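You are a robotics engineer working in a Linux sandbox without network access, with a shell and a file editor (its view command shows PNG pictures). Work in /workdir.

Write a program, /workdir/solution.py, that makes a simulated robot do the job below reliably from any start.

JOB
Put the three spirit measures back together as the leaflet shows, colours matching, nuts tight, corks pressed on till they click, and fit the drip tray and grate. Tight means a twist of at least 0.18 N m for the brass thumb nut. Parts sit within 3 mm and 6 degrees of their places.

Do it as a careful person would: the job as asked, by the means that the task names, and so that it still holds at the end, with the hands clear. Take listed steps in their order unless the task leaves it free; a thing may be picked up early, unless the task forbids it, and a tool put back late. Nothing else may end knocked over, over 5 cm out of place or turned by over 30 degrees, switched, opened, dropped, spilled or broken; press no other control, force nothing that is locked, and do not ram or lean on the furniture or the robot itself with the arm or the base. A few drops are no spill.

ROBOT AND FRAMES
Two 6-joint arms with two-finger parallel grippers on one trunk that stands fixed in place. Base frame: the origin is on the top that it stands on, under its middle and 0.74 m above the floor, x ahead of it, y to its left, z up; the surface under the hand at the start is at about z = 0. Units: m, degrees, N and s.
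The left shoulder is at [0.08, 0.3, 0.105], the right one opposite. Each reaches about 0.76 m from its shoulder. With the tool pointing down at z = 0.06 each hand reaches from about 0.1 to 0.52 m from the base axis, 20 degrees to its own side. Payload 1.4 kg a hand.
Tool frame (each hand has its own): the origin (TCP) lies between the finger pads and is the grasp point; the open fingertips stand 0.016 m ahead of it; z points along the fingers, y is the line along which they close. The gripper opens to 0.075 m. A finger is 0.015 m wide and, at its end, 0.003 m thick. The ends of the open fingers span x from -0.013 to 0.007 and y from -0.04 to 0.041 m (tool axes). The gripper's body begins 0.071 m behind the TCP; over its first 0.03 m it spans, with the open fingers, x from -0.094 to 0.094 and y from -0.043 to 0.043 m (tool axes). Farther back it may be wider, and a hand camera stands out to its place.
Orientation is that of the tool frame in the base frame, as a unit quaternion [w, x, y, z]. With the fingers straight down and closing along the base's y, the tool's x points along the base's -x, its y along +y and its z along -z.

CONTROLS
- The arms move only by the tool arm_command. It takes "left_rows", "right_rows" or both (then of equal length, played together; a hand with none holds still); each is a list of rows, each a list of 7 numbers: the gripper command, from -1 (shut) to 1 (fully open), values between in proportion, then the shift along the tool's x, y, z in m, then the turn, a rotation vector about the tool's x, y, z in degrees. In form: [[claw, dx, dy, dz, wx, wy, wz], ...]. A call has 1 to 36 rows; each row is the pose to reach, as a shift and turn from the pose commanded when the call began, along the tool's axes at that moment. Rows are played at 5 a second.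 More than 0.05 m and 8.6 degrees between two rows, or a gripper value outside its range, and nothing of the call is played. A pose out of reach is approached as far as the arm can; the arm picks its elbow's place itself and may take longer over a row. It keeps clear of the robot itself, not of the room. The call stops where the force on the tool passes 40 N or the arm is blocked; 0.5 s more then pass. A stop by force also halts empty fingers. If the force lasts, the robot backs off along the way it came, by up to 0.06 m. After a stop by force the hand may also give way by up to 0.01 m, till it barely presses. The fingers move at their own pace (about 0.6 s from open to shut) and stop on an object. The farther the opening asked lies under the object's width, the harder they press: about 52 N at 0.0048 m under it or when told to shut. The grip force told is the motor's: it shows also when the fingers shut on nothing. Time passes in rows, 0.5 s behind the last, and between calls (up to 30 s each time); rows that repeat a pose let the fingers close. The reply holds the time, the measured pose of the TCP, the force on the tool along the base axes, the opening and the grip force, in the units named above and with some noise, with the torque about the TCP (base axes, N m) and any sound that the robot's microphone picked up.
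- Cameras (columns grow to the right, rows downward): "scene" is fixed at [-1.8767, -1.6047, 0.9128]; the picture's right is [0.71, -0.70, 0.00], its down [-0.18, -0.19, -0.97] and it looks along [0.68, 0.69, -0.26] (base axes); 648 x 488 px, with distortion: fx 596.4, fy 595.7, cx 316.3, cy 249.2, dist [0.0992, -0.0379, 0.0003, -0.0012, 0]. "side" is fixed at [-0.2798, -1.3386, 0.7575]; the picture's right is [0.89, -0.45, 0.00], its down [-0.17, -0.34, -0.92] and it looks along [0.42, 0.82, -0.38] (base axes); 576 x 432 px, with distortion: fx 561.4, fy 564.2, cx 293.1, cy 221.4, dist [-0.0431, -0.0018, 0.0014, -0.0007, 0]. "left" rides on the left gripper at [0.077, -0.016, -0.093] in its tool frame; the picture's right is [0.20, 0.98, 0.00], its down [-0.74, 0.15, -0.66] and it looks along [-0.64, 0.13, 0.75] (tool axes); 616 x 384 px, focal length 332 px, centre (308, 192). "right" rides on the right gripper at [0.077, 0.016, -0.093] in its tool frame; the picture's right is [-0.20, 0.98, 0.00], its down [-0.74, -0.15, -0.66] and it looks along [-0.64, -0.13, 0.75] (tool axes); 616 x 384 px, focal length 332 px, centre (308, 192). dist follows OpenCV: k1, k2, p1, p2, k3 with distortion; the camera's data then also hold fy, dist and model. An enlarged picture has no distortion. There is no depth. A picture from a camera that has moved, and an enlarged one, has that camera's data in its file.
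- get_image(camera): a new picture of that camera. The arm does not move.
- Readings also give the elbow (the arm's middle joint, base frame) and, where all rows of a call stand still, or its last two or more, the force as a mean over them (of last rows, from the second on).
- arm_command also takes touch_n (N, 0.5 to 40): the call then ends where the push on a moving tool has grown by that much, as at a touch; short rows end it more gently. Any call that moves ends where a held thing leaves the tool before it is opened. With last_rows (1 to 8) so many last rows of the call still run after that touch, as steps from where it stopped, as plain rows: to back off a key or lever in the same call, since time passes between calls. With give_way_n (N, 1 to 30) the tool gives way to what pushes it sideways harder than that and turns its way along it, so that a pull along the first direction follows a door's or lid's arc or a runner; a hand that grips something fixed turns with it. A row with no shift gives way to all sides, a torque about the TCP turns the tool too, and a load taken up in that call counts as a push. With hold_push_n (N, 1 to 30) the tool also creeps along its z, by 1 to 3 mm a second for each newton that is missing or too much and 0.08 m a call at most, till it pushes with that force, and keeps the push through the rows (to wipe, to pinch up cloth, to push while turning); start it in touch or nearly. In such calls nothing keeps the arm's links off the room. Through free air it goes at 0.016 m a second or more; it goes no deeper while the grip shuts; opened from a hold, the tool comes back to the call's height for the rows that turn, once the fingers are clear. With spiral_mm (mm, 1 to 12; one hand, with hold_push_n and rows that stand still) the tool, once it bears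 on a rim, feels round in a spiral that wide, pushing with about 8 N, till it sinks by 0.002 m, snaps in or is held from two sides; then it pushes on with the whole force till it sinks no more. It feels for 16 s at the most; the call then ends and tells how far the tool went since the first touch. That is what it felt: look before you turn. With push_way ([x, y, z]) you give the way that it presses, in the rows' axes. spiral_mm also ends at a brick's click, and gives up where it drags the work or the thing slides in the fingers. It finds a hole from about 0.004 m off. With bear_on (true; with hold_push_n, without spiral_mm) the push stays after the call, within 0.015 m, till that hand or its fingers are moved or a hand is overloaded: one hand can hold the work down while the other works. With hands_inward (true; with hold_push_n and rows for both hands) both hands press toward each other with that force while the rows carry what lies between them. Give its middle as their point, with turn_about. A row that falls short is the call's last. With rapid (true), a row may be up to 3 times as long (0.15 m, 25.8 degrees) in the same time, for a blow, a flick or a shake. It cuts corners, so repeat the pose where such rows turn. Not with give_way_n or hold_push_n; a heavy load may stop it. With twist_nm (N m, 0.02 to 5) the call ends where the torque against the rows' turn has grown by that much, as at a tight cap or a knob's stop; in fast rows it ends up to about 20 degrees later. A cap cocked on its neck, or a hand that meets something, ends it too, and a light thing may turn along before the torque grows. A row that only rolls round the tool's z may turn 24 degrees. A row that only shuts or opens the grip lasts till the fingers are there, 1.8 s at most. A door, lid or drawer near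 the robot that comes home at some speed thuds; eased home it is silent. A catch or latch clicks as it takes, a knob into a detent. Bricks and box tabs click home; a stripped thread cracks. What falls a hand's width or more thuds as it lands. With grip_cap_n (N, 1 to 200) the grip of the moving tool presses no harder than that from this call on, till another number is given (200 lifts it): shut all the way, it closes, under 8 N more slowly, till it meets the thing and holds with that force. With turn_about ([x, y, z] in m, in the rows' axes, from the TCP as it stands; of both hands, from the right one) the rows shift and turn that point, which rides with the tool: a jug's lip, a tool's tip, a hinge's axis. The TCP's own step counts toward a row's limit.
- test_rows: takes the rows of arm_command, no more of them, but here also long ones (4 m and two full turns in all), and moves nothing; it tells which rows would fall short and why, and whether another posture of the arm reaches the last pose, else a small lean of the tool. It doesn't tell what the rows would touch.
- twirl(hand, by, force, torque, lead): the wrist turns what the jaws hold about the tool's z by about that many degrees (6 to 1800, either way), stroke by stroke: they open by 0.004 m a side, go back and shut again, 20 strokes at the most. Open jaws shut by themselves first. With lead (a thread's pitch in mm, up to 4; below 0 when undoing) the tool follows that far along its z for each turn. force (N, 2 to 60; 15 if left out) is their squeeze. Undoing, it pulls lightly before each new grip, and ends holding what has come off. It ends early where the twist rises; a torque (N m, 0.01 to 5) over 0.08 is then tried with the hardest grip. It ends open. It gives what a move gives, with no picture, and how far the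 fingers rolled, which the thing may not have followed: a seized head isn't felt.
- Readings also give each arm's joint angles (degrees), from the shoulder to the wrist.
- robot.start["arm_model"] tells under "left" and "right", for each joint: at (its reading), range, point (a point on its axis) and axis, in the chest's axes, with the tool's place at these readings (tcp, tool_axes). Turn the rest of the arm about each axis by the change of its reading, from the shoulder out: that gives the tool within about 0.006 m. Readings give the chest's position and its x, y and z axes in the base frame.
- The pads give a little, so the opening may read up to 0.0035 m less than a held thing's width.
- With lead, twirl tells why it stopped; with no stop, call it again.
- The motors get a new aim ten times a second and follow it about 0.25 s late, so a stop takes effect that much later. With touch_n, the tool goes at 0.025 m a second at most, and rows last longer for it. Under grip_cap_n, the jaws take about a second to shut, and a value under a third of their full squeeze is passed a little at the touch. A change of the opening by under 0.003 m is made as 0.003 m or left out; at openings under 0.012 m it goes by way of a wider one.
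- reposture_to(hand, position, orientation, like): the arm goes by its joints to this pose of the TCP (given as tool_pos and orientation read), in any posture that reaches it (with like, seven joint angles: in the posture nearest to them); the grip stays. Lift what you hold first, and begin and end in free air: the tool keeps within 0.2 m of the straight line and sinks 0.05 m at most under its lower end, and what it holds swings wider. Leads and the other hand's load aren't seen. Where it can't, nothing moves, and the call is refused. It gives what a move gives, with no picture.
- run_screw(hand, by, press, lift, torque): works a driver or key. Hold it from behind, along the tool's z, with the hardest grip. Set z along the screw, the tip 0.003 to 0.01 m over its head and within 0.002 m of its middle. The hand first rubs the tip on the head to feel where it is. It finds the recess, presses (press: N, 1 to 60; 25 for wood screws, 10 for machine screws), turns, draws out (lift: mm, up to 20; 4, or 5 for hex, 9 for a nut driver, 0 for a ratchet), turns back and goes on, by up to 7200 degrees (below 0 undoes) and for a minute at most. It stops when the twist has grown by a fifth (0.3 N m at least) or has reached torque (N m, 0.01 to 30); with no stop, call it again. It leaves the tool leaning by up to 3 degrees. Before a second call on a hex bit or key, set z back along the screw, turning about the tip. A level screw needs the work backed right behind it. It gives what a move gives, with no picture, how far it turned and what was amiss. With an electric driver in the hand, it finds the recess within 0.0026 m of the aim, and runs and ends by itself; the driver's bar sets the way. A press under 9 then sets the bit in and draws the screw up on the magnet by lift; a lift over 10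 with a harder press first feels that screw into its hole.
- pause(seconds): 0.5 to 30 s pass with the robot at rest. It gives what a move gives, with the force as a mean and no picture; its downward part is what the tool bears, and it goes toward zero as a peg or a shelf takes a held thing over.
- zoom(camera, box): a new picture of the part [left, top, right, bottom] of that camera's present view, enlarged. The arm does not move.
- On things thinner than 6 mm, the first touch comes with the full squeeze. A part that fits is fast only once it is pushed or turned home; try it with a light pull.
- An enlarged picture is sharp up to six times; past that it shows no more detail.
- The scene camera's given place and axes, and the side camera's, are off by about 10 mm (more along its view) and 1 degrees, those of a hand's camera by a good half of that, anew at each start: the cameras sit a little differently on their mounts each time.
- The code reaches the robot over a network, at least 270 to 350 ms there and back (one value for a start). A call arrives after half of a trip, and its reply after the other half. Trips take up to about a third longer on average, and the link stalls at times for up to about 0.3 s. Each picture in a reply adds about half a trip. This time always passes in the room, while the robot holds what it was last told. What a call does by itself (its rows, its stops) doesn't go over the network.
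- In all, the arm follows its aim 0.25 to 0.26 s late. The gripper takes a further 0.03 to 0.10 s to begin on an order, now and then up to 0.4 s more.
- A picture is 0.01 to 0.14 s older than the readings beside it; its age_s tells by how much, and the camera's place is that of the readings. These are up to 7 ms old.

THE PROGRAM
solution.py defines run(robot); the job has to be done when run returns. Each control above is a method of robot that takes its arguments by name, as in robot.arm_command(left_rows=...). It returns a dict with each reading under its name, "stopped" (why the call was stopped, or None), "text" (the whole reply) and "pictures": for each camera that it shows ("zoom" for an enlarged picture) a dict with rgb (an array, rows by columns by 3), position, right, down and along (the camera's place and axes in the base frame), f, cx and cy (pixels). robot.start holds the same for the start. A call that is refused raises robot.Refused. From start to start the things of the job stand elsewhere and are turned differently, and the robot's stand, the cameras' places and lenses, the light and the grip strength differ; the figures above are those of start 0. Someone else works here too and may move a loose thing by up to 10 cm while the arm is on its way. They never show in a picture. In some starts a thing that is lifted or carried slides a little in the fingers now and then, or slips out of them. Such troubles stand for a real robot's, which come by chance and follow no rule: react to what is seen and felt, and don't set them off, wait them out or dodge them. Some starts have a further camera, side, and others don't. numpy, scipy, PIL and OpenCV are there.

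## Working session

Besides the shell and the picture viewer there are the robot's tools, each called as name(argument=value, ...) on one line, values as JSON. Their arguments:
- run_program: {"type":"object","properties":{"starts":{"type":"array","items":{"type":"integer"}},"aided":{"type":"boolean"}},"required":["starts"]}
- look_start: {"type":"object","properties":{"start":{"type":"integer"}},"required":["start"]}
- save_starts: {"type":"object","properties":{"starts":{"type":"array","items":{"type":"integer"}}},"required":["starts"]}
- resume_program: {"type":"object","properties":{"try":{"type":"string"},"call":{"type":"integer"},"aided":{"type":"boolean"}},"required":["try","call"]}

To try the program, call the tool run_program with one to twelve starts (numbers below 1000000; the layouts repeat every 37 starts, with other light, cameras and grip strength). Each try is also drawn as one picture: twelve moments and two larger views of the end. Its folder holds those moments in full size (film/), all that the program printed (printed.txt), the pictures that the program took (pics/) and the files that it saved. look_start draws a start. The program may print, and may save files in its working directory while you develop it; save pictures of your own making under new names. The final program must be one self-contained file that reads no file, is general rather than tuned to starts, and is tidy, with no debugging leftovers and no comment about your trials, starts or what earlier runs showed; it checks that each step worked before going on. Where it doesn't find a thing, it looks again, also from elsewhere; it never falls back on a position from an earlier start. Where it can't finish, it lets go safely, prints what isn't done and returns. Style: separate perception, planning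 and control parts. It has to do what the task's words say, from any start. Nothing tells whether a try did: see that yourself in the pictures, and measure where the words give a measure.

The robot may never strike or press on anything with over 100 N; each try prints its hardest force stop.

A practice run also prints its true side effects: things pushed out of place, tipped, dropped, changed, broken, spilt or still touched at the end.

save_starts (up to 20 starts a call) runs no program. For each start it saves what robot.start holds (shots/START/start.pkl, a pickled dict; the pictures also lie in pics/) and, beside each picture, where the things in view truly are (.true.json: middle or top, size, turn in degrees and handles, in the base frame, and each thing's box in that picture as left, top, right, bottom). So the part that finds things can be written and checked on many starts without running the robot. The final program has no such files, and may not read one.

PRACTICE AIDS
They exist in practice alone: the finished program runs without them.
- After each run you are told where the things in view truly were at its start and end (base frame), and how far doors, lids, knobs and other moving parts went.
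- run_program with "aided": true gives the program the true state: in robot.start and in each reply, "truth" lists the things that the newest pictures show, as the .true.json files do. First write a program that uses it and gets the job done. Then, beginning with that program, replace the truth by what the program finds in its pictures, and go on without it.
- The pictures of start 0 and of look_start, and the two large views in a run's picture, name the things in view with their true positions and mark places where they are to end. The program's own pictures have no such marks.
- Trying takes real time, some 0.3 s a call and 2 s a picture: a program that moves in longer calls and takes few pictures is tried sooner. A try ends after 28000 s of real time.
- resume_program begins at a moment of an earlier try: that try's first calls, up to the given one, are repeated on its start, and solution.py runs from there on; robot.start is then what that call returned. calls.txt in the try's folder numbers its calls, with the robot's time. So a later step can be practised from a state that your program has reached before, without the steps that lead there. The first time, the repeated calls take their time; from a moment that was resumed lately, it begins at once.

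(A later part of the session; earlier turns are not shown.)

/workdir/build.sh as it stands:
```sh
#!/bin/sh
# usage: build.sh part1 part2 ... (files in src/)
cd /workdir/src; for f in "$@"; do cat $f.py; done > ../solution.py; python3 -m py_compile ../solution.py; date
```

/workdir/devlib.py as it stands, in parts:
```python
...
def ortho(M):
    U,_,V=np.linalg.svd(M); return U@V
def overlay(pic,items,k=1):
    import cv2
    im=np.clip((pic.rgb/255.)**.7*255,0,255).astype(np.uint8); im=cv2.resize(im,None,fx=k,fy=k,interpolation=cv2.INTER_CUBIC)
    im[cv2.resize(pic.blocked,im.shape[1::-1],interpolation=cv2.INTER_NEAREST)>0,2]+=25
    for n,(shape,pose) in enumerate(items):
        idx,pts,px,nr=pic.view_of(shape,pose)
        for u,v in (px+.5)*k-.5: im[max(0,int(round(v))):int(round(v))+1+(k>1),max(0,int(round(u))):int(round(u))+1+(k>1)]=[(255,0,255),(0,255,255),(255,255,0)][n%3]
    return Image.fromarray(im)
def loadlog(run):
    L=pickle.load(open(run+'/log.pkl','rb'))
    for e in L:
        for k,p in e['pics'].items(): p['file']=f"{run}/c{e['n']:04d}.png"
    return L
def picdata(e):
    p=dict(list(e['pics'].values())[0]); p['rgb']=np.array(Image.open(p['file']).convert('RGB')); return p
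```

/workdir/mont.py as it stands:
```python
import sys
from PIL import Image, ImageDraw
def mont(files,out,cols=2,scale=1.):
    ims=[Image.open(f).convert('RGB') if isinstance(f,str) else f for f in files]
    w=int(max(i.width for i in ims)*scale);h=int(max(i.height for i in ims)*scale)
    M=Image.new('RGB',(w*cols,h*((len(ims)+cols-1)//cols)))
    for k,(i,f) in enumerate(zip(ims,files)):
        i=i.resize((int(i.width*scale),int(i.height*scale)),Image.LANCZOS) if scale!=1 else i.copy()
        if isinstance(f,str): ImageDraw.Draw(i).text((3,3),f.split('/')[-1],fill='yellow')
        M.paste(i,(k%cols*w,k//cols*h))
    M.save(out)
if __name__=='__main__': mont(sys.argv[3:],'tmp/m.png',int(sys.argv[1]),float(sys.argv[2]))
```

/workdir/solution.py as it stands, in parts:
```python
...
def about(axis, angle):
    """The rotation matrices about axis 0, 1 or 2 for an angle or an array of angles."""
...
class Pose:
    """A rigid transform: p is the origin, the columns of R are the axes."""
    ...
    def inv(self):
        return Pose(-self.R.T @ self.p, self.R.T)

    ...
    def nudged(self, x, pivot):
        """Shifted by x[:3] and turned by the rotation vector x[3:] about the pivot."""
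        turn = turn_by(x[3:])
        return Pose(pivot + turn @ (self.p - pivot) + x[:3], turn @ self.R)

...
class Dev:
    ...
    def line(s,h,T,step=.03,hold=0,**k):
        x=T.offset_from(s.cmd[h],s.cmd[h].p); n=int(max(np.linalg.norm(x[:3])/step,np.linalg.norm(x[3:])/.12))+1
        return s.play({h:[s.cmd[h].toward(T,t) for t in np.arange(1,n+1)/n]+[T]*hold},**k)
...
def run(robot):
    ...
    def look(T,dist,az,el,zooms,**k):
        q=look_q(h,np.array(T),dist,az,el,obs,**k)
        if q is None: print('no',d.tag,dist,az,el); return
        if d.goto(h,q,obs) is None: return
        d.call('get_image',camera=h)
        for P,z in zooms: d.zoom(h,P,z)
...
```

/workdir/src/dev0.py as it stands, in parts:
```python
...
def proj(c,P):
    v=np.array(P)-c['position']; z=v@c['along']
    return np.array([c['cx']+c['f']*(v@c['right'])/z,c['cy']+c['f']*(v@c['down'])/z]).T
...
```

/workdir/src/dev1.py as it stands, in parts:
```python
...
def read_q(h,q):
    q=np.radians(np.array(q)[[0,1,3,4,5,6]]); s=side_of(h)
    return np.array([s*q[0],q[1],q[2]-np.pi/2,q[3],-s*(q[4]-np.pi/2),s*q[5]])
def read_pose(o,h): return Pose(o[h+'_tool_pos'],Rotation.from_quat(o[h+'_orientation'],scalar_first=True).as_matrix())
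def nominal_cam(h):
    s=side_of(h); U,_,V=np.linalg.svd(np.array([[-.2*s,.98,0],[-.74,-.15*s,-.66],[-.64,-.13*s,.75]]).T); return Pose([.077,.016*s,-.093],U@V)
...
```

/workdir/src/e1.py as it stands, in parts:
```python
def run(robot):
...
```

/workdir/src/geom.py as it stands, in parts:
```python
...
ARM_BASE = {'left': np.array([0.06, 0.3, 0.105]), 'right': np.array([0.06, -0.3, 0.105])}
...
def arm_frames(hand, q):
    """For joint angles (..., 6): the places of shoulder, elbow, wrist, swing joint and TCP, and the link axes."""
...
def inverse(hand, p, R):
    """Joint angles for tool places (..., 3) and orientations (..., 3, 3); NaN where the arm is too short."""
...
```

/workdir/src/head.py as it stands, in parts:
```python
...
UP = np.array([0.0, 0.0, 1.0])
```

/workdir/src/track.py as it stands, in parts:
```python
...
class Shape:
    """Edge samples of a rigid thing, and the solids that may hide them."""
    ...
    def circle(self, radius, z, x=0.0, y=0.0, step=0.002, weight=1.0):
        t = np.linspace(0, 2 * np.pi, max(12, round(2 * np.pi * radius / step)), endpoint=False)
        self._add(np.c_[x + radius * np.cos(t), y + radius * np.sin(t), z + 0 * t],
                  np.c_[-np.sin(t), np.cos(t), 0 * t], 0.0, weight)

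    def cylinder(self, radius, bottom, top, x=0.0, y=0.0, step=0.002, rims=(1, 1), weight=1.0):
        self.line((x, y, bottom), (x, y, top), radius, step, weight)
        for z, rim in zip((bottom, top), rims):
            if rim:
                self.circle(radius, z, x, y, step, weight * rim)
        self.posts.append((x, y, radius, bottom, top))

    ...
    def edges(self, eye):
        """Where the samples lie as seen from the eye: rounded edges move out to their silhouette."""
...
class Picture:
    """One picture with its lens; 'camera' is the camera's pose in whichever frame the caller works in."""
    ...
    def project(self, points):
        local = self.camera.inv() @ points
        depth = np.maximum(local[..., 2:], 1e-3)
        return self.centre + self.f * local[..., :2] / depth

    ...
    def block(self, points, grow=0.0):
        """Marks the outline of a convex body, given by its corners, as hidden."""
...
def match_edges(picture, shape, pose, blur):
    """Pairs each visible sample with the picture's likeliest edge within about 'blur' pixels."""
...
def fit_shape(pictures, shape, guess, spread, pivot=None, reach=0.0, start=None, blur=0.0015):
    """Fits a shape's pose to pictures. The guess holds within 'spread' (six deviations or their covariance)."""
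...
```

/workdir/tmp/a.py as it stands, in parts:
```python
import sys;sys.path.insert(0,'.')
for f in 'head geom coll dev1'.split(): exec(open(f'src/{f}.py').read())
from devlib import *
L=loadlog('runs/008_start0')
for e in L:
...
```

```bash
cd /workdir
cat > tmp/stfit.py <<'E'
import sys;sys.path.insert(0,'.')
for f in 'head geom coll track dev1'.split(): exec(open(f'src/{f}.py').read())
from devlib import *
from scipy.optimize import least_squares
P0=dict(px0=-.102,px1=.039,py=.135,pz=.004,bx=.027,by=.124,bz0=.052,bz1=.076,br=.0022,sr=.0148,sz=.088,sr2=.0125,sz2=.0905,rr=.0038,pr=.0028,pr2=.0018,ch=.001,zr=.188,zg=.202,zy=.222,pl=.023,tl=.0245,t2=.035,tr=.004,
  ty=.019,tw=.008,tz=.064,th=.007,tx=.0275,ex=-.0697,ey=.113,fx=-.100,fy=.075,rx=-.0387,ry=.075,rl=.014,rw=.0015,rz=.007,spz=.06,spr=.0035)
def station(p):
    g=type('o',(),p);s=Shape()
    s.box((g.px0,-g.py,0),(g.px1,g.py,g.pz),weight=0)
    for a,b in(((g.px0,-g.py+.008),(g.px0,g.py-.008)),((g.px1,-g.py+.008),(g.px1,g.py-.008)),((g.px0+.008,g.py),(g.px1-.008,g.py)),((g.px0+.008,-g.py),(g.px1-.008,-g.py))):
        s.line((*a,g.pz),(*b,g.pz),step=(np.hypot(a[0]-b[0],a[1]-b[1]))/40)
    lo,hi=np.array([-g.bx,-g.by,g.bz0])+g.br,np.array([g.bx,g.by,g.bz1])-g.br
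    for ax,n in((0,12),(1,60),(2,5)):
        for i,j in((0,0),(0,1),(1,0),(1,1)):
            a=lo.copy();a[ax-1]=(lo,hi)[i][ax-1];a[ax-2]=(lo,hi)[j][ax-2];b=a.copy();b[ax]=hi[ax];s.line(a,b,g.br,step=(hi[ax]-lo[ax])/n)
    s.boxes.append((lo-.7*g.br,hi+.7*g.br))
    for y,z in((.085,g.zr),(0,g.zg),(-.085,g.zy)):
        s.line((0,y,g.bz1),(0,y,g.sz),g.sr,step=(g.sz-g.bz1)/5);s.posts.append((0,y,g.sr,g.bz1,g.sz));s.posts.append((0,y,g.sr2,g.bz1,g.sz2))
        s.circle(g.sr,g.bz1,0,y,step=g.sr/7,weight=.5);s.circle(g.sr,g.sz,0,y,step=g.sr/7);s.circle(g.sr2,g.sz2,0,y,step=g.sr2/7)
        s.cylinder(g.rr,g.sz2,z-g.t2,0,y,step=(z-g.t2-g.sz2)/30,rims=(0,0));s.line((0,y,z-g.pl),(0,y,z-g.ch),g.pr,step=(g.pl-g.ch)/14);s.posts.append((0,y,g.pr,z-g.pl,z-g.ch))
        s.circle(g.pr2,z,0,y,step=g.pr2/3);s.circle(g.pr,z-g.ch,0,y,step=g.pr/3,weight=.5)
        s.line((0,y,z-g.t2),(0,y,z-g.tl),g.tr,step=(g.t2-g.tl)/6,weight=.5);s.posts.append((0,y,g.tr,z-g.t2,z-g.tl));s.circle(g.tr,z-g.t2,0,y,step=g.tr/3)
        cs=[(-g.tx,y+g.ty+i*g.tw,g.tz+j*g.th) for i,j in((1,1),(1,-1),(-1,-1),(-1,1))]
        for a,b in zip(cs,cs[1:]+cs[:1]): s.line(a,b,step=np.linalg.norm(np.subtract(a,b))/6)
        s.line((-.028,y,g.spz),(-.045,y,g.spz),g.spr);s.boxes.append((np.array([-.052,y-.003,.045]),np.array([-.027,y+.003,.063])))
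    for k in(1,-1):
        s.box((-.02,k*.11-.008,0),(.02,k*.11+.008,g.bz0),weight=0)
        for x,y,l,w in((g.ex,g.ey,g.rl,g.rw),(g.fx,g.fy,g.rw,g.rl),(g.rx,g.ry,g.rw,g.rl)):
            cs=np.array([(x+i*l,k*y+j*w,g.rz) for i,j in((1,1),(1,-1),(-1,-1),(-1,1))])
            for a,b in zip(cs,np.roll(cs,1,0)):
                if np.linalg.norm(a-b)>.01:
                    for z in(g.rz,g.pz): s.line((*a[:2],z),(*b[:2],z),step=np.linalg.norm(a-b)/8)
            s.boxes.append((np.array([x-l,k*y-w,0]),np.array([x+l,k*y+w,g.rz])))
    return s
def camof(d): return Pose(d['position'],ortho(np.array([d['right'],d['down'],d['along']]).T))
FT=[np.array(x) for x in([(228,172),(243,190),(256,384),(88,384),(110,340),(175,265)],[(418,140),(412,160),(470,384),(616,384),(616,290),(500,215)])]
def groups(run,test):
    G=[]
    for e in loadlog(run):
        if e['pics'] and test(e):
            d=picdata(e);pic=Picture(d,camof(d));pic.e=e
            for poly in FT: pic.block(pic.camera@(np.c_[(poly-[308,192])/331.5,np.ones(len(poly))]*.1),.005)
            if e['name']=='get_image': G.append([[pic],None])
            else: G[-1][0].append(pic)
    return G
if __name__=='__main__':
    ST=Pose([.3444,-.15,0],about(2,.005));piv=ST@np.array([0,0,.1])
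    G=groups('runs/008_start0',lambda e:e['tag']=='station')+groups('runs/008_start37',lambda e:e['tag']=='station')
    p=dict(P0);names=list(p);sh=station(p)
    for g in G:
        f=fit_shape(g[0][:1],sh,ST,[.015]*3+[.04]*3,pivot=piv,reach=.03,blur=.005);f=fit_shape(g[0],sh,ST,[.015]*3+[.04]*3,pivot=piv,start=f.pose,blur=.0015);g[1]=f.pose;print(round(f.support,2),end=' ')
    for it in range(5):
        sh=station(p)
        M=[]
        for gi,(ps,pose) in enumerate(G):
            for pic in ps:
                w=max(1,[.0008,.0006,.0004,.0003,.0003][it]*pic.f/np.linalg.norm(piv-pic.camera.p))
                idx,pts,px,nr,off,odds=match_edges(pic,sh,pose,w);M.append((gi,pic,idx,px+nr*off[:,None],nr,np.sqrt(odds)))
        cache={}
        def res(x):
            k=tuple(x[:len(names)])
            if k not in cache: cache.clear();cache[k]=station(dict(zip(names,x)))
            s=cache[k];out=[(x[:len(names)]-list(P0.values()))/.003]
            assert len(s.rows)==len(sh.rows)
            E={}
            for gi,pic,idx,t,nr,w in M:
                if gi not in E: pose=G[gi][1].nudged(x[len(names)+6*gi:][:6],piv);E[gi]=pose@s.edges(pose.inv()@pic.camera.p)
                out.append(((pic.project(E[gi][idx])-t)*nr).sum(1)*w)
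            return np.concatenate(out)
        r=least_squares(res,np.r_[list(p.values()),np.zeros(6*len(G))],x_scale=.001,loss='soft_l1',max_nfev=3)
        p=dict(zip(names,r.x))
        for gi,g in enumerate(G): g[1]=g[1].nudged(r.x[len(names)+6*gi:][:6],piv)
        print(it,np.sqrt(np.mean(r.fun**2)))
    print({k:round(float(v)*1000,2) for k,v in p.items()})
    sh=station(p);pickle.dump((p,[(g[0][0].e['out'],(g[0][0].camera.p,g[0][0].camera.R),(g[1].p,g[1].R)) for g in G]),open('tmp/st.pkl','wb'))
    mont([overlay(G[i][0][j],[(sh,G[i][1])],1) for i,j in((0,1),(0,2),(1,1),(4,1),(9,1),(10,2))],'tmp/m.png',2)
E
time python3 tmp/stfit.py
```

```text
0.52 0.5 0.47 0.51 0.56 0.55 0.63 0.58 0.51 0.5 0.51 0.58 0.5 0.53 0.57 0.52 0.65 0.61 0.54 0.49 0 0.8260415839210304
1 0.6259286934536372Traceback (most recent call last):
  File "/workdir/tmp/stfit.py", line 70, in <module>
    r=least_squares(res,np.r_[list(p.values()),np.zeros(6*len(G))],x_scale=.001,loss='soft_l1',max_nfev=3)
    return func(*args, **kwargs)
    result = trf(vector_fun.fun, vector_fun.jac, x0, f0, J0, lb, ub, ftol, xtol,
                 gtol, max_nfev, x_scale, loss_function, tr_solver,
                 tr_options.copy(), verbose, callback=callback_wrapped)
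    return trf_no_bounds(
        fun, jac, x0, f0, J0, ftol, xtol, gtol, max_nfev, x_scale,
        loss_function, tr_solver, tr_options, verbose, callback=callback)
    f_new = fun(x_new)
    self._update_fun()
    ~~~~~~~~~~~~~~~~^^
    self.f = self.fun_wrapped(xp_copy(self.x))
             ~~~~~~~~~~~~~~~~^^^^^^^^^^^^^^^^^
    return np.atleast_1d(self.fun(x))
                         ~~~~~~~~^^^
    return self.f(x, *self.args, **self.kwargs)
           ~~~~~~^^^^^^^^^^^^^^^^^^^^^^^^^^^^^^
  File "/workdir/tmp/stfit.py", line 64, in res
    assert len(s.rows)==len(sh.rows)
           ^^^^^^^^^^^^^^^^^^^^^^^^^
AssertionError

real	0m18.539s
user	0m19.319s
sys	0m1.379s
```

View /workdir/tmp/m.png

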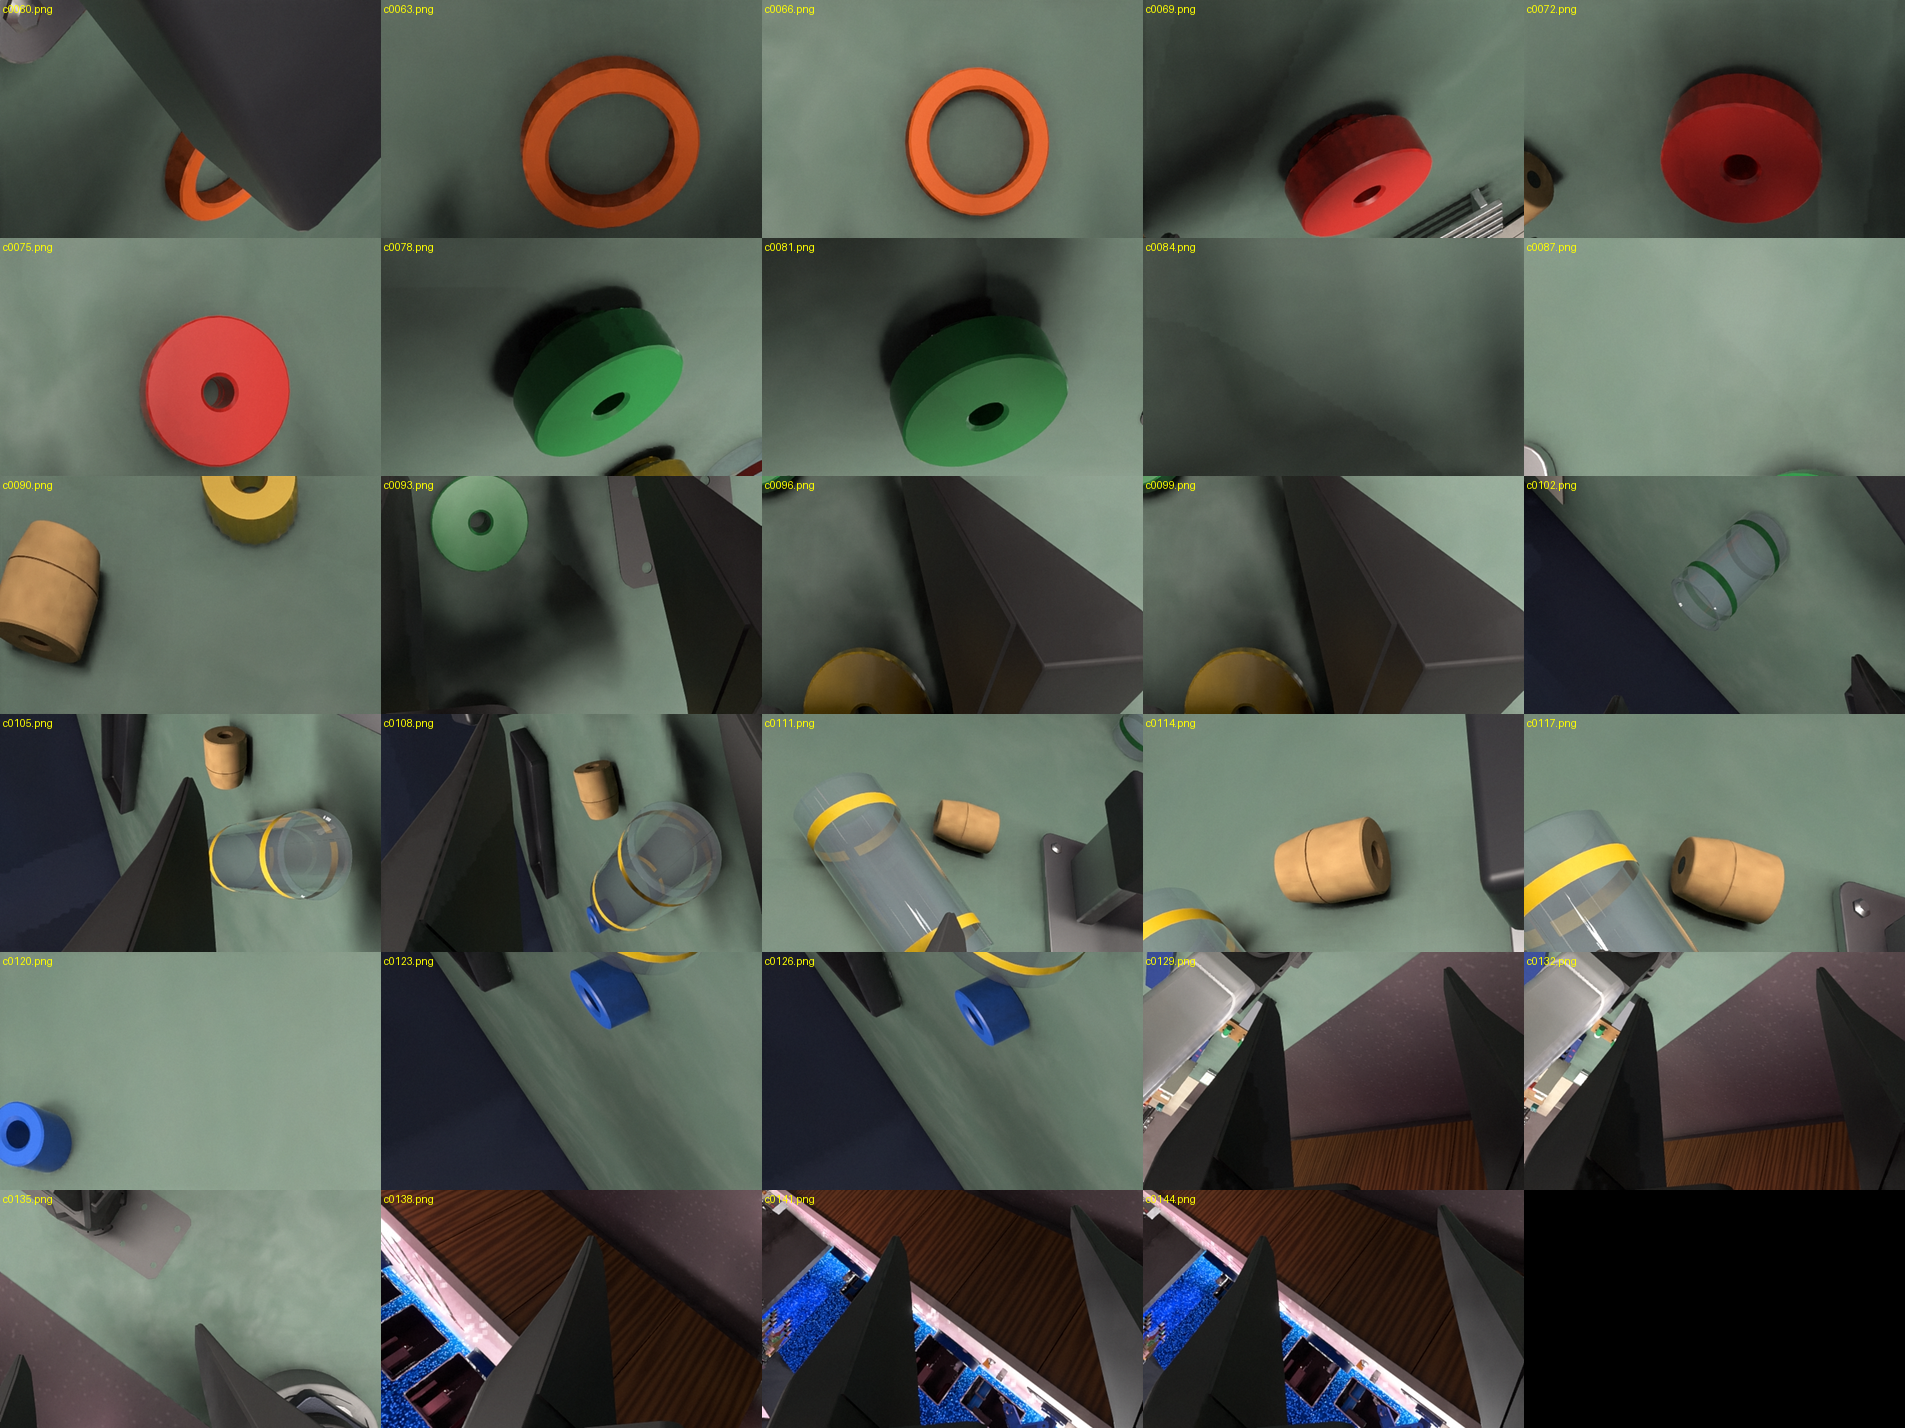

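```bash
cd /workdir; sed -i 's|/.003\]$|/.0003]|; s|assert len(s.rows)==len(sh.rows)|assert len(s.rows)==len(sh.rows),{k:round(v*1000,1) for k,v in zip(names,x)}|' tmp/stfit.py; sed -i "s|step=(g.sz-g.bz1)/5|step=abs(g.sz-g.bz1)/5|; s|s.line((-.028,y,g.spz),(-.045,y,g.spz),g.spr)|s.line((-.028,y,g.spz),(-.046,y,g.spz),g.spr)|" tmp/stfit.py; time python3 tmp/stfit.py 2>&1 | tail -8
```

```text
0.52 0.5 0.47 0.51 0.56 0.55 0.63 0.58 0.51 0.5 0.51 0.58 0.5 0.53 0.57 0.53 0.65 0.61 0.51 0.49 0 0.8260731124168624
1 0.6150940717124729
2 0.4860908319854264
3 0.43942917360499567
4 0.43495933045069424
{'px0': -102.06, 'px1': 39.08, 'py': 134.23, 'pz': 4.05, 'bx': 27.64, 'by': 124.35, 'bz0': 51.83, 'bz1': 76.37, 'br': 1.59, 'sr': 15.24, 'sz': 89.53, 'sr2': 13.38, 'sz2': 92.77, 'rr': 3.97, 'pr': 2.79, 'pr2': 1.99, 'ch': 1.29, 'zr': 187.74, 'zg': 201.73, 'zy': 221.68, 'pl': 23.0, 'tl': 24.5, 't2': 34.55, 'tr': 3.94, 'ty': 19.01, 'tw': 8.22, 'tz': 63.78, 'th': 7.45, 'tx': 28.19, 'ex': -69.7, 'ey': 113.02, 'fx': -100.32, 'fy': 75.0, 'rx': -39.25, 'ry': 75.0, 'rl': 14.0, 'rw': 1.7, 'rz': 8.07, 'spz': 59.68, 'spr': 3.92}
real	0m32.184s
user	0m34.938s
sys	0m1.832s
```

View /workdir/tmp/m.png

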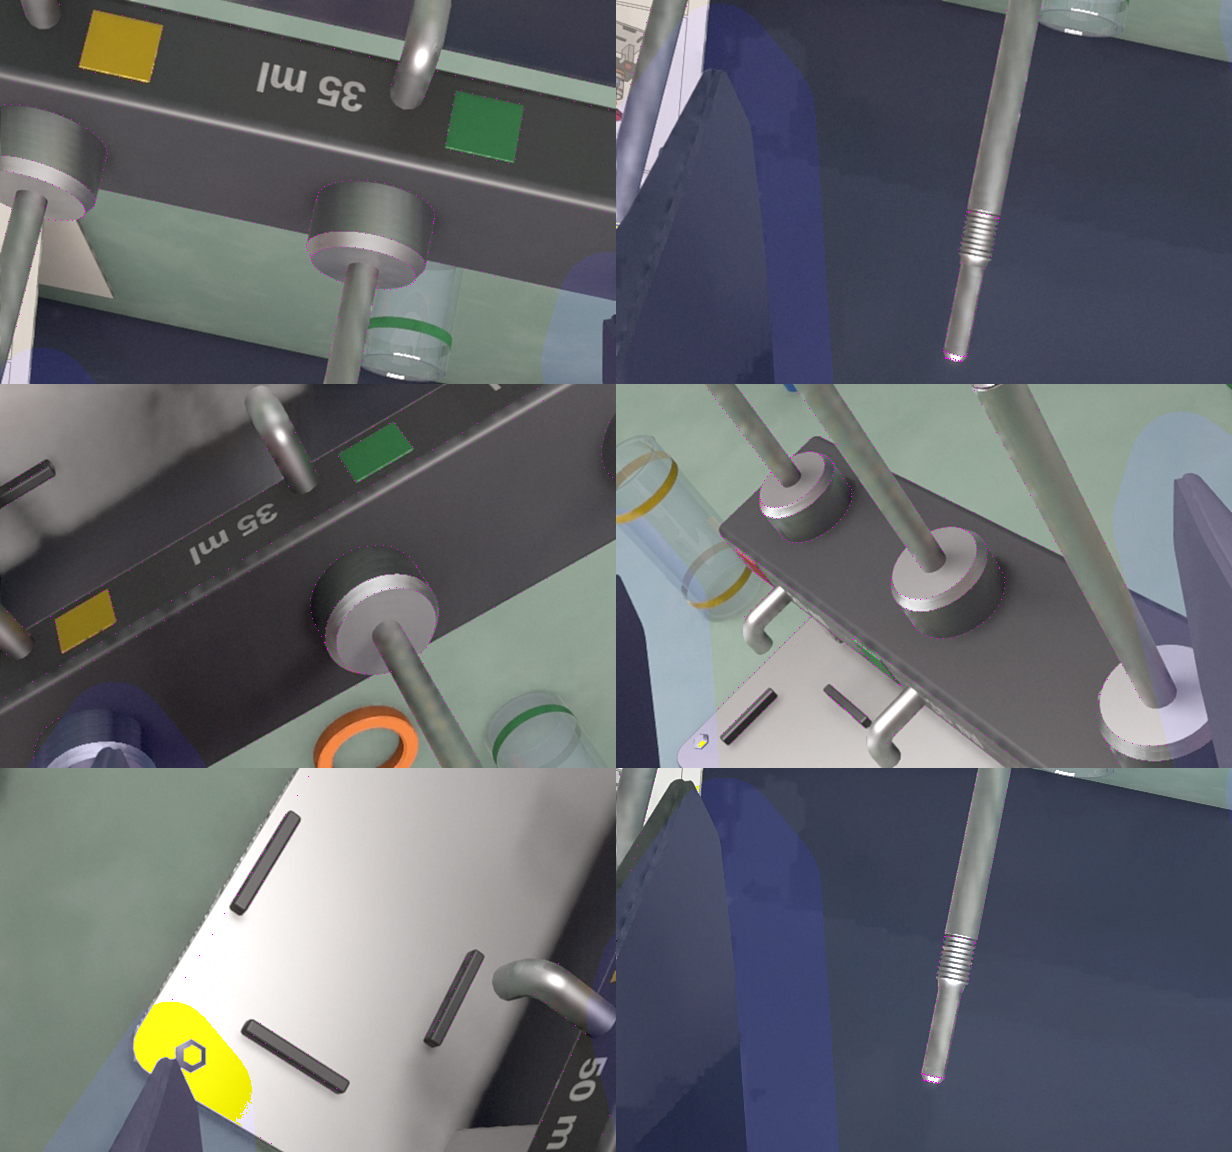

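```bash
cd /workdir; cat > tmp/em.py <<'E'
import sys;sys.path.insert(0,'.')
for f in 'head geom coll track dev1'.split(): exec(open(f'src/{f}.py').read())
from devlib import *
from scipy.optimize import least_squares
p,D=pickle.load(open('tmp/st.pkl','rb'))
def grav(h,q):
    (sh,el,wr,sw,tcp),ax=arm_frames(h,q)
    masses=[((sh+el)/2,1.3,1),((el+wr)/2,.9,2),(wr,.4,2),(sw+ax[3]@[0,0,.04],.4,3),(tcp+ax[4]@[-.04,0,-.115],.9,5)]
    axes=[UP,ax[0][:,1],ax[0][:,1],ax[0][:,1],ax[3][:,2],ax[4][:,2]];pts=[ARM_BASE[h],sh,el,wr,sw,sw]
    return np.array([sum(m*9.81*np.cross(c-pts[j],-UP)@axes[j] for c,m,l in masses if l>=j) for j in range(6)])
h='right'
L={r:loadlog(r) for r in('runs/008_start0','runs/008_start37')}
for run,DD in(('runs/008_start0',D[:10]),('runs/008_start37',D[10:])):
    moves=[e for e in L[run] if e['name']=='arm_command'][1:11]
    Q=[read_q(h,e['out']['right_joint angles']) for e in moves]
    T=[Pose(*c)@nominal_cam(h).inv() for _,c,_ in DD]
    TC=(read_pose(moves[0]['out'],h).inv()@Pose(*DD[0][1]))
    if run.endswith('0'): print('cam in tool',TC.p,TC.R)
    Q=[inverse(h,(Pose(*c)@TC.inv()).p,(Pose(*c)@TC.inv()).R) for _,c,_ in DD]
    rel=[Pose(*s).inv()@Pose(*c) for _,c,s in DD]
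    def dq(x):
        ST=Pose([x[0],x[1],x[3]],about(2,x[2]));cam=TC.nudged(x[4:10],TC.p)
        t=[ST@r@cam.inv() for r in rel]
        return np.array([inverse(h,a.p,a.R) for a in t])-Q
    G=np.array([grav(h,q) for q in Q])
    def res(x): return np.r_[((dq(x)-x[10:16]-G*x[16:22])/np.radians([.15,.15,.15,.3,.3,.3])).ravel(),x[4:7]/.004,x[7:10]/.008,x[3]/.002,x[10:16]/.03,x[16:22]/.05,(x[:2]-[.3444,-.15])/.003,(x[2]-.005)/.02]
    r=least_squares(res,np.r_[.3444,-.15,.005,np.zeros(19)],x_scale=.01);x=r.x
    print(run,'ST',x[:4],'cam',x[4:7]*1000,np.degrees(x[7:10]).round(2),'\noff',np.degrees(x[10:16]).round(2),'sag deg/Nm',np.degrees(x[16:22]).round(2))
    for i in range(10):
        e=moves[i];c=Pose(*e['cmd'][h]);lag=np.degrees(inverse(h,c.p,c.R)-Q[i])
        print(np.degrees(dq(x)[i]).round(1),'res',np.degrees(dq(x)[i]-x[10:16]-G[i]*x[16:22]).round(2),'tau',G[i].round(1)[1:],'dir',np.sign(Q[i]-Q[i-1]).astype(int),'lag',lag.round(1))
E
python3 tmp/em.py | sed 's/  */ /g'
```

```text
cam in tool [ 0.0775 0.0145 -0.0928] [[-0.2014 -0.738 -0.6441]
 [ 0.9795 -0.1524 -0.1317]
 [-0.0009 -0.6574 0.7536]]
runs/008_start0 ST [ 0.3406 -0.1516 -0.0021 0.0048] cam [ 4.7707 -4.7883 2.2807] [-0.42 0.02 0.17] 
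off [ 0.34 0.83 -0.31 2.22 -1.38 0.3 ] sag deg/Nm [ 0. -0.18 -0.08 0.4 -0.84 0.31]
[ 0.4 0.3 -0.4 2.4 -1.6 0.6] res [0.03 0.01 0.36 0.02 0.01 0.26] tau [2.9 5.7 0.5 0.3 0. ] dir [ 1 -1 1 -1 -1 1] lag [-0.4 0.1 0.3 -1. -0.2 -0.7]
[ 0.6 -0.1 -0.6 2.4 -1.5 0.4] res [ 0.21 -0.24 0.15 -0.08 -0.22 0.11] tau [ 4. 5.6 0.6 -0.1 -0. ] dir [-1 1 -1 1 1 -1] lag [ 0.2 -0.1 0.1 -0.1 0.2 0.2]
[ 0.2 -0. -0.5 1.9 -1. 0.2] res [-0.14 -0.21 0.21 -0.33 0.08 -0.13] tau [ 3.7 5.3 0. -0.4 -0. ] dir [-1 1 1 1 1 -1] lag [-0.5 0.1 0.9 -0.3 0.9 -0.5]
[ 0.3 0.2 -0.5 2.5 -1.4 0.3] res [-0.01 -0.07 0.27 0.04 0.09 0.04] tau [ 3.3 5.8 0.6 0.1 -0. ] dir [ 1 -1 -1 -1 -1 1] lag [ 0.1 0.3 0.1 -0.7 -0.5 0.1]
[ 0.3 -0.2 -0.5 2.2 -1. -0.1] res [-0.04 -0.36 0.09 0.22 0.13 -0.36] tau [ 3.7 3.6 -0.6 -0.3 0. ] dir [-1 1 1 1 1 -1] lag [ 0.1 -1.5 0.3 -2. 0.8 3.2]
[ 0. -0.1 -0.7 2.3 -1.1 0.4] res [-0.31 -0.23 0.03 0.07 -0.11 0.1 ] tau [ 3.8 5.4 0.1 -0.4 0. ] dir [ 1 -1 -1 -1 -1 1] lag [ 0.2 0.1 0.1 0.3 -0.5 -0. ]
[ 0.1 0.1 -0.9 2.4 -1.4 0.4] res [-0.23 -0.16 -0.11 -0.02 -0.22 0.07] tau [ 3.4 5.3 0.5 -0.3 -0. ] dir [ 1 -1 -1 1 -1 -1] lag [ 0.7 -0.5 0.4 -0.3 -0.7 0.3]
[ 0.5 0.3 -1. 2.7 -1.5 0.4] res [ 0.16 0.18 -0.22 0.26 -0.13 0.08] tau [ 4. 5.4 0.7 0. -0. ] dir [ 1 1 -1 -1 -1 1] lag [ 0.5 -0.1 -0.3 -0. -0.4 0.6]
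[ 0.6 1.2 -1.4 2.3 -1.2 0.4] res [ 0.24 0.67 -0.66 -0.09 -0.05 0.09] tau [ 1.7 5.8 0.5 -0.2 -0. ] dir [-1 -1 1 -1 1 -1] lag [-0.6 -0.2 1.3 -0.5 0.5 -0.3]
[ 0.4 0. -0.8 2. -0.8 0. ] res [ 0.06 0.41 -0.12 -0.03 0.37 -0.26] tau [ 6.8 4.1 -0.6 -0.2 -0. ] dir [-1 1 -1 1 1 -1] lag [-0.4 -0. 0.8 -0.4 0.4 -0.5]
runs/008_start37 ST [ 0.3424 -0.1504 -0.0042 0.0038] cam [ 0.9922 0.7364 -5.8681] [ 0.09 -0.46 0.03] 
off [ 0.16 0.25 -0.4 1.46 -1.33 0.71] sag deg/Nm [-0. -0.01 -0.02 0.87 -1.31 0.97]
[ 0.2 0.1 -0.3 2.1 -1.5 0.7] res [-0.01 -0.08 0.22 0.17 0.11 -0.06] tau [3. 5.7 0.5 0.3 0. ] dir [ 1 -1 1 -1 -1 1] lag [ 0. -0.1 0.5 -0.3 -0.3 -0. ]
[ 0.3 -0. -0.7 2.1 -1.4 0.7] res [ 0.09 -0.21 -0.13 0.15 -0.21 0.04] tau [ 4. 5.6 0.6 -0.1 -0. ] dir [-1 1 -1 1 1 -1] lag [-0.2 -0.2 0.2 -0.1 0.3 0. ]
[ 0.1 0.1 -0.6 1.5 -0.8 0.7] res [-0.08 -0.09 -0.03 0.06 0.05 0.05] tau [ 3.7 5.3 0. -0.4 -0. ] dir [-1 1 1 1 1 -1] lag [-0.4 0.1 0.6 0.1 0.6 -0.2]
[ 0.2 0.1 -0.5 2.3 -1.6 0.7] res [ 0. -0.08 0.04 0.27 -0.05 -0.03] tau [ 3.4 5.8 0.6 0.1 -0. ] dir [ 1 -1 -1 -1 -1 1] lag [ 0. -0.3 -0.1 -0.3 -0.3 0.2]
[ 0.2 0.1 -0.5 1.5 -0.9 0.7] res [ 0.04 -0.08 -0.06 0.57 0.03 -0.02] tau [ 3.6 3.7 -0.6 -0.3 0. ] dir [-1 1 1 1 1 -1] lag [-0.3 0. -0. -0.3 0.9 0.2]
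[-0.1 0. -0.4 1.6 -1.1 1.2] res [-0.23 -0.19 0.08 -0. -0.36 0.44] tau [ 3.8 5.4 0.1 -0.4 0. ] dir [ 1 -1 -1 -1 -1 1] lag [-0.2 0.3 0.3 0.1 -0.2 -0.7]
[-0.1 -0. -0.6 2. -1.4 0.8] res [-0.31 -0.2 -0.09 0.08 -0.39 0.12] tau [ 3.4 5.3 0.5 -0.3 -0. ] dir [ 1 -1 -1 1 -1 -1] lag [-0.1 -0.2 0.2 -0.1 -0.2 -0.4]
[ 0.3 0.3 -0.8 2.4 -1.7 0.8] res [ 0.09 0.06 -0.27 0.38 -0.33 0.1 ] tau [ 4. 5.3 0.7 0. -0. ] dir [ 1 1 -1 -1 -1 1] lag [-0. -0.3 0.1 -0.3 -0.2 -0. ]
[ 0.4 0.8 -0.4 0.8 -1.1 1.2] res [ 0.2 0.54 0.08 -1.13 -0.08 0.46] tau [ 1.6 5.8 0.5 -0.2 -0. ] dir [-1 -1 1 -1 1 -1] lag [-0.7 0.3 0.4 -0.1 0.7 -0.9]
[ 0.4 0.5 -0.3 0.4 0.2 -0.4] res [ 0.21 0.33 0.16 -0.51 1.2 -1.08] tau [ 6.7 4.1 -0.6 -0.2 -0. ] dir [-1 1 -1 1 1 -1] lag [-0.4 0.4 -0.3 0.4 0.5 -0.3]
```

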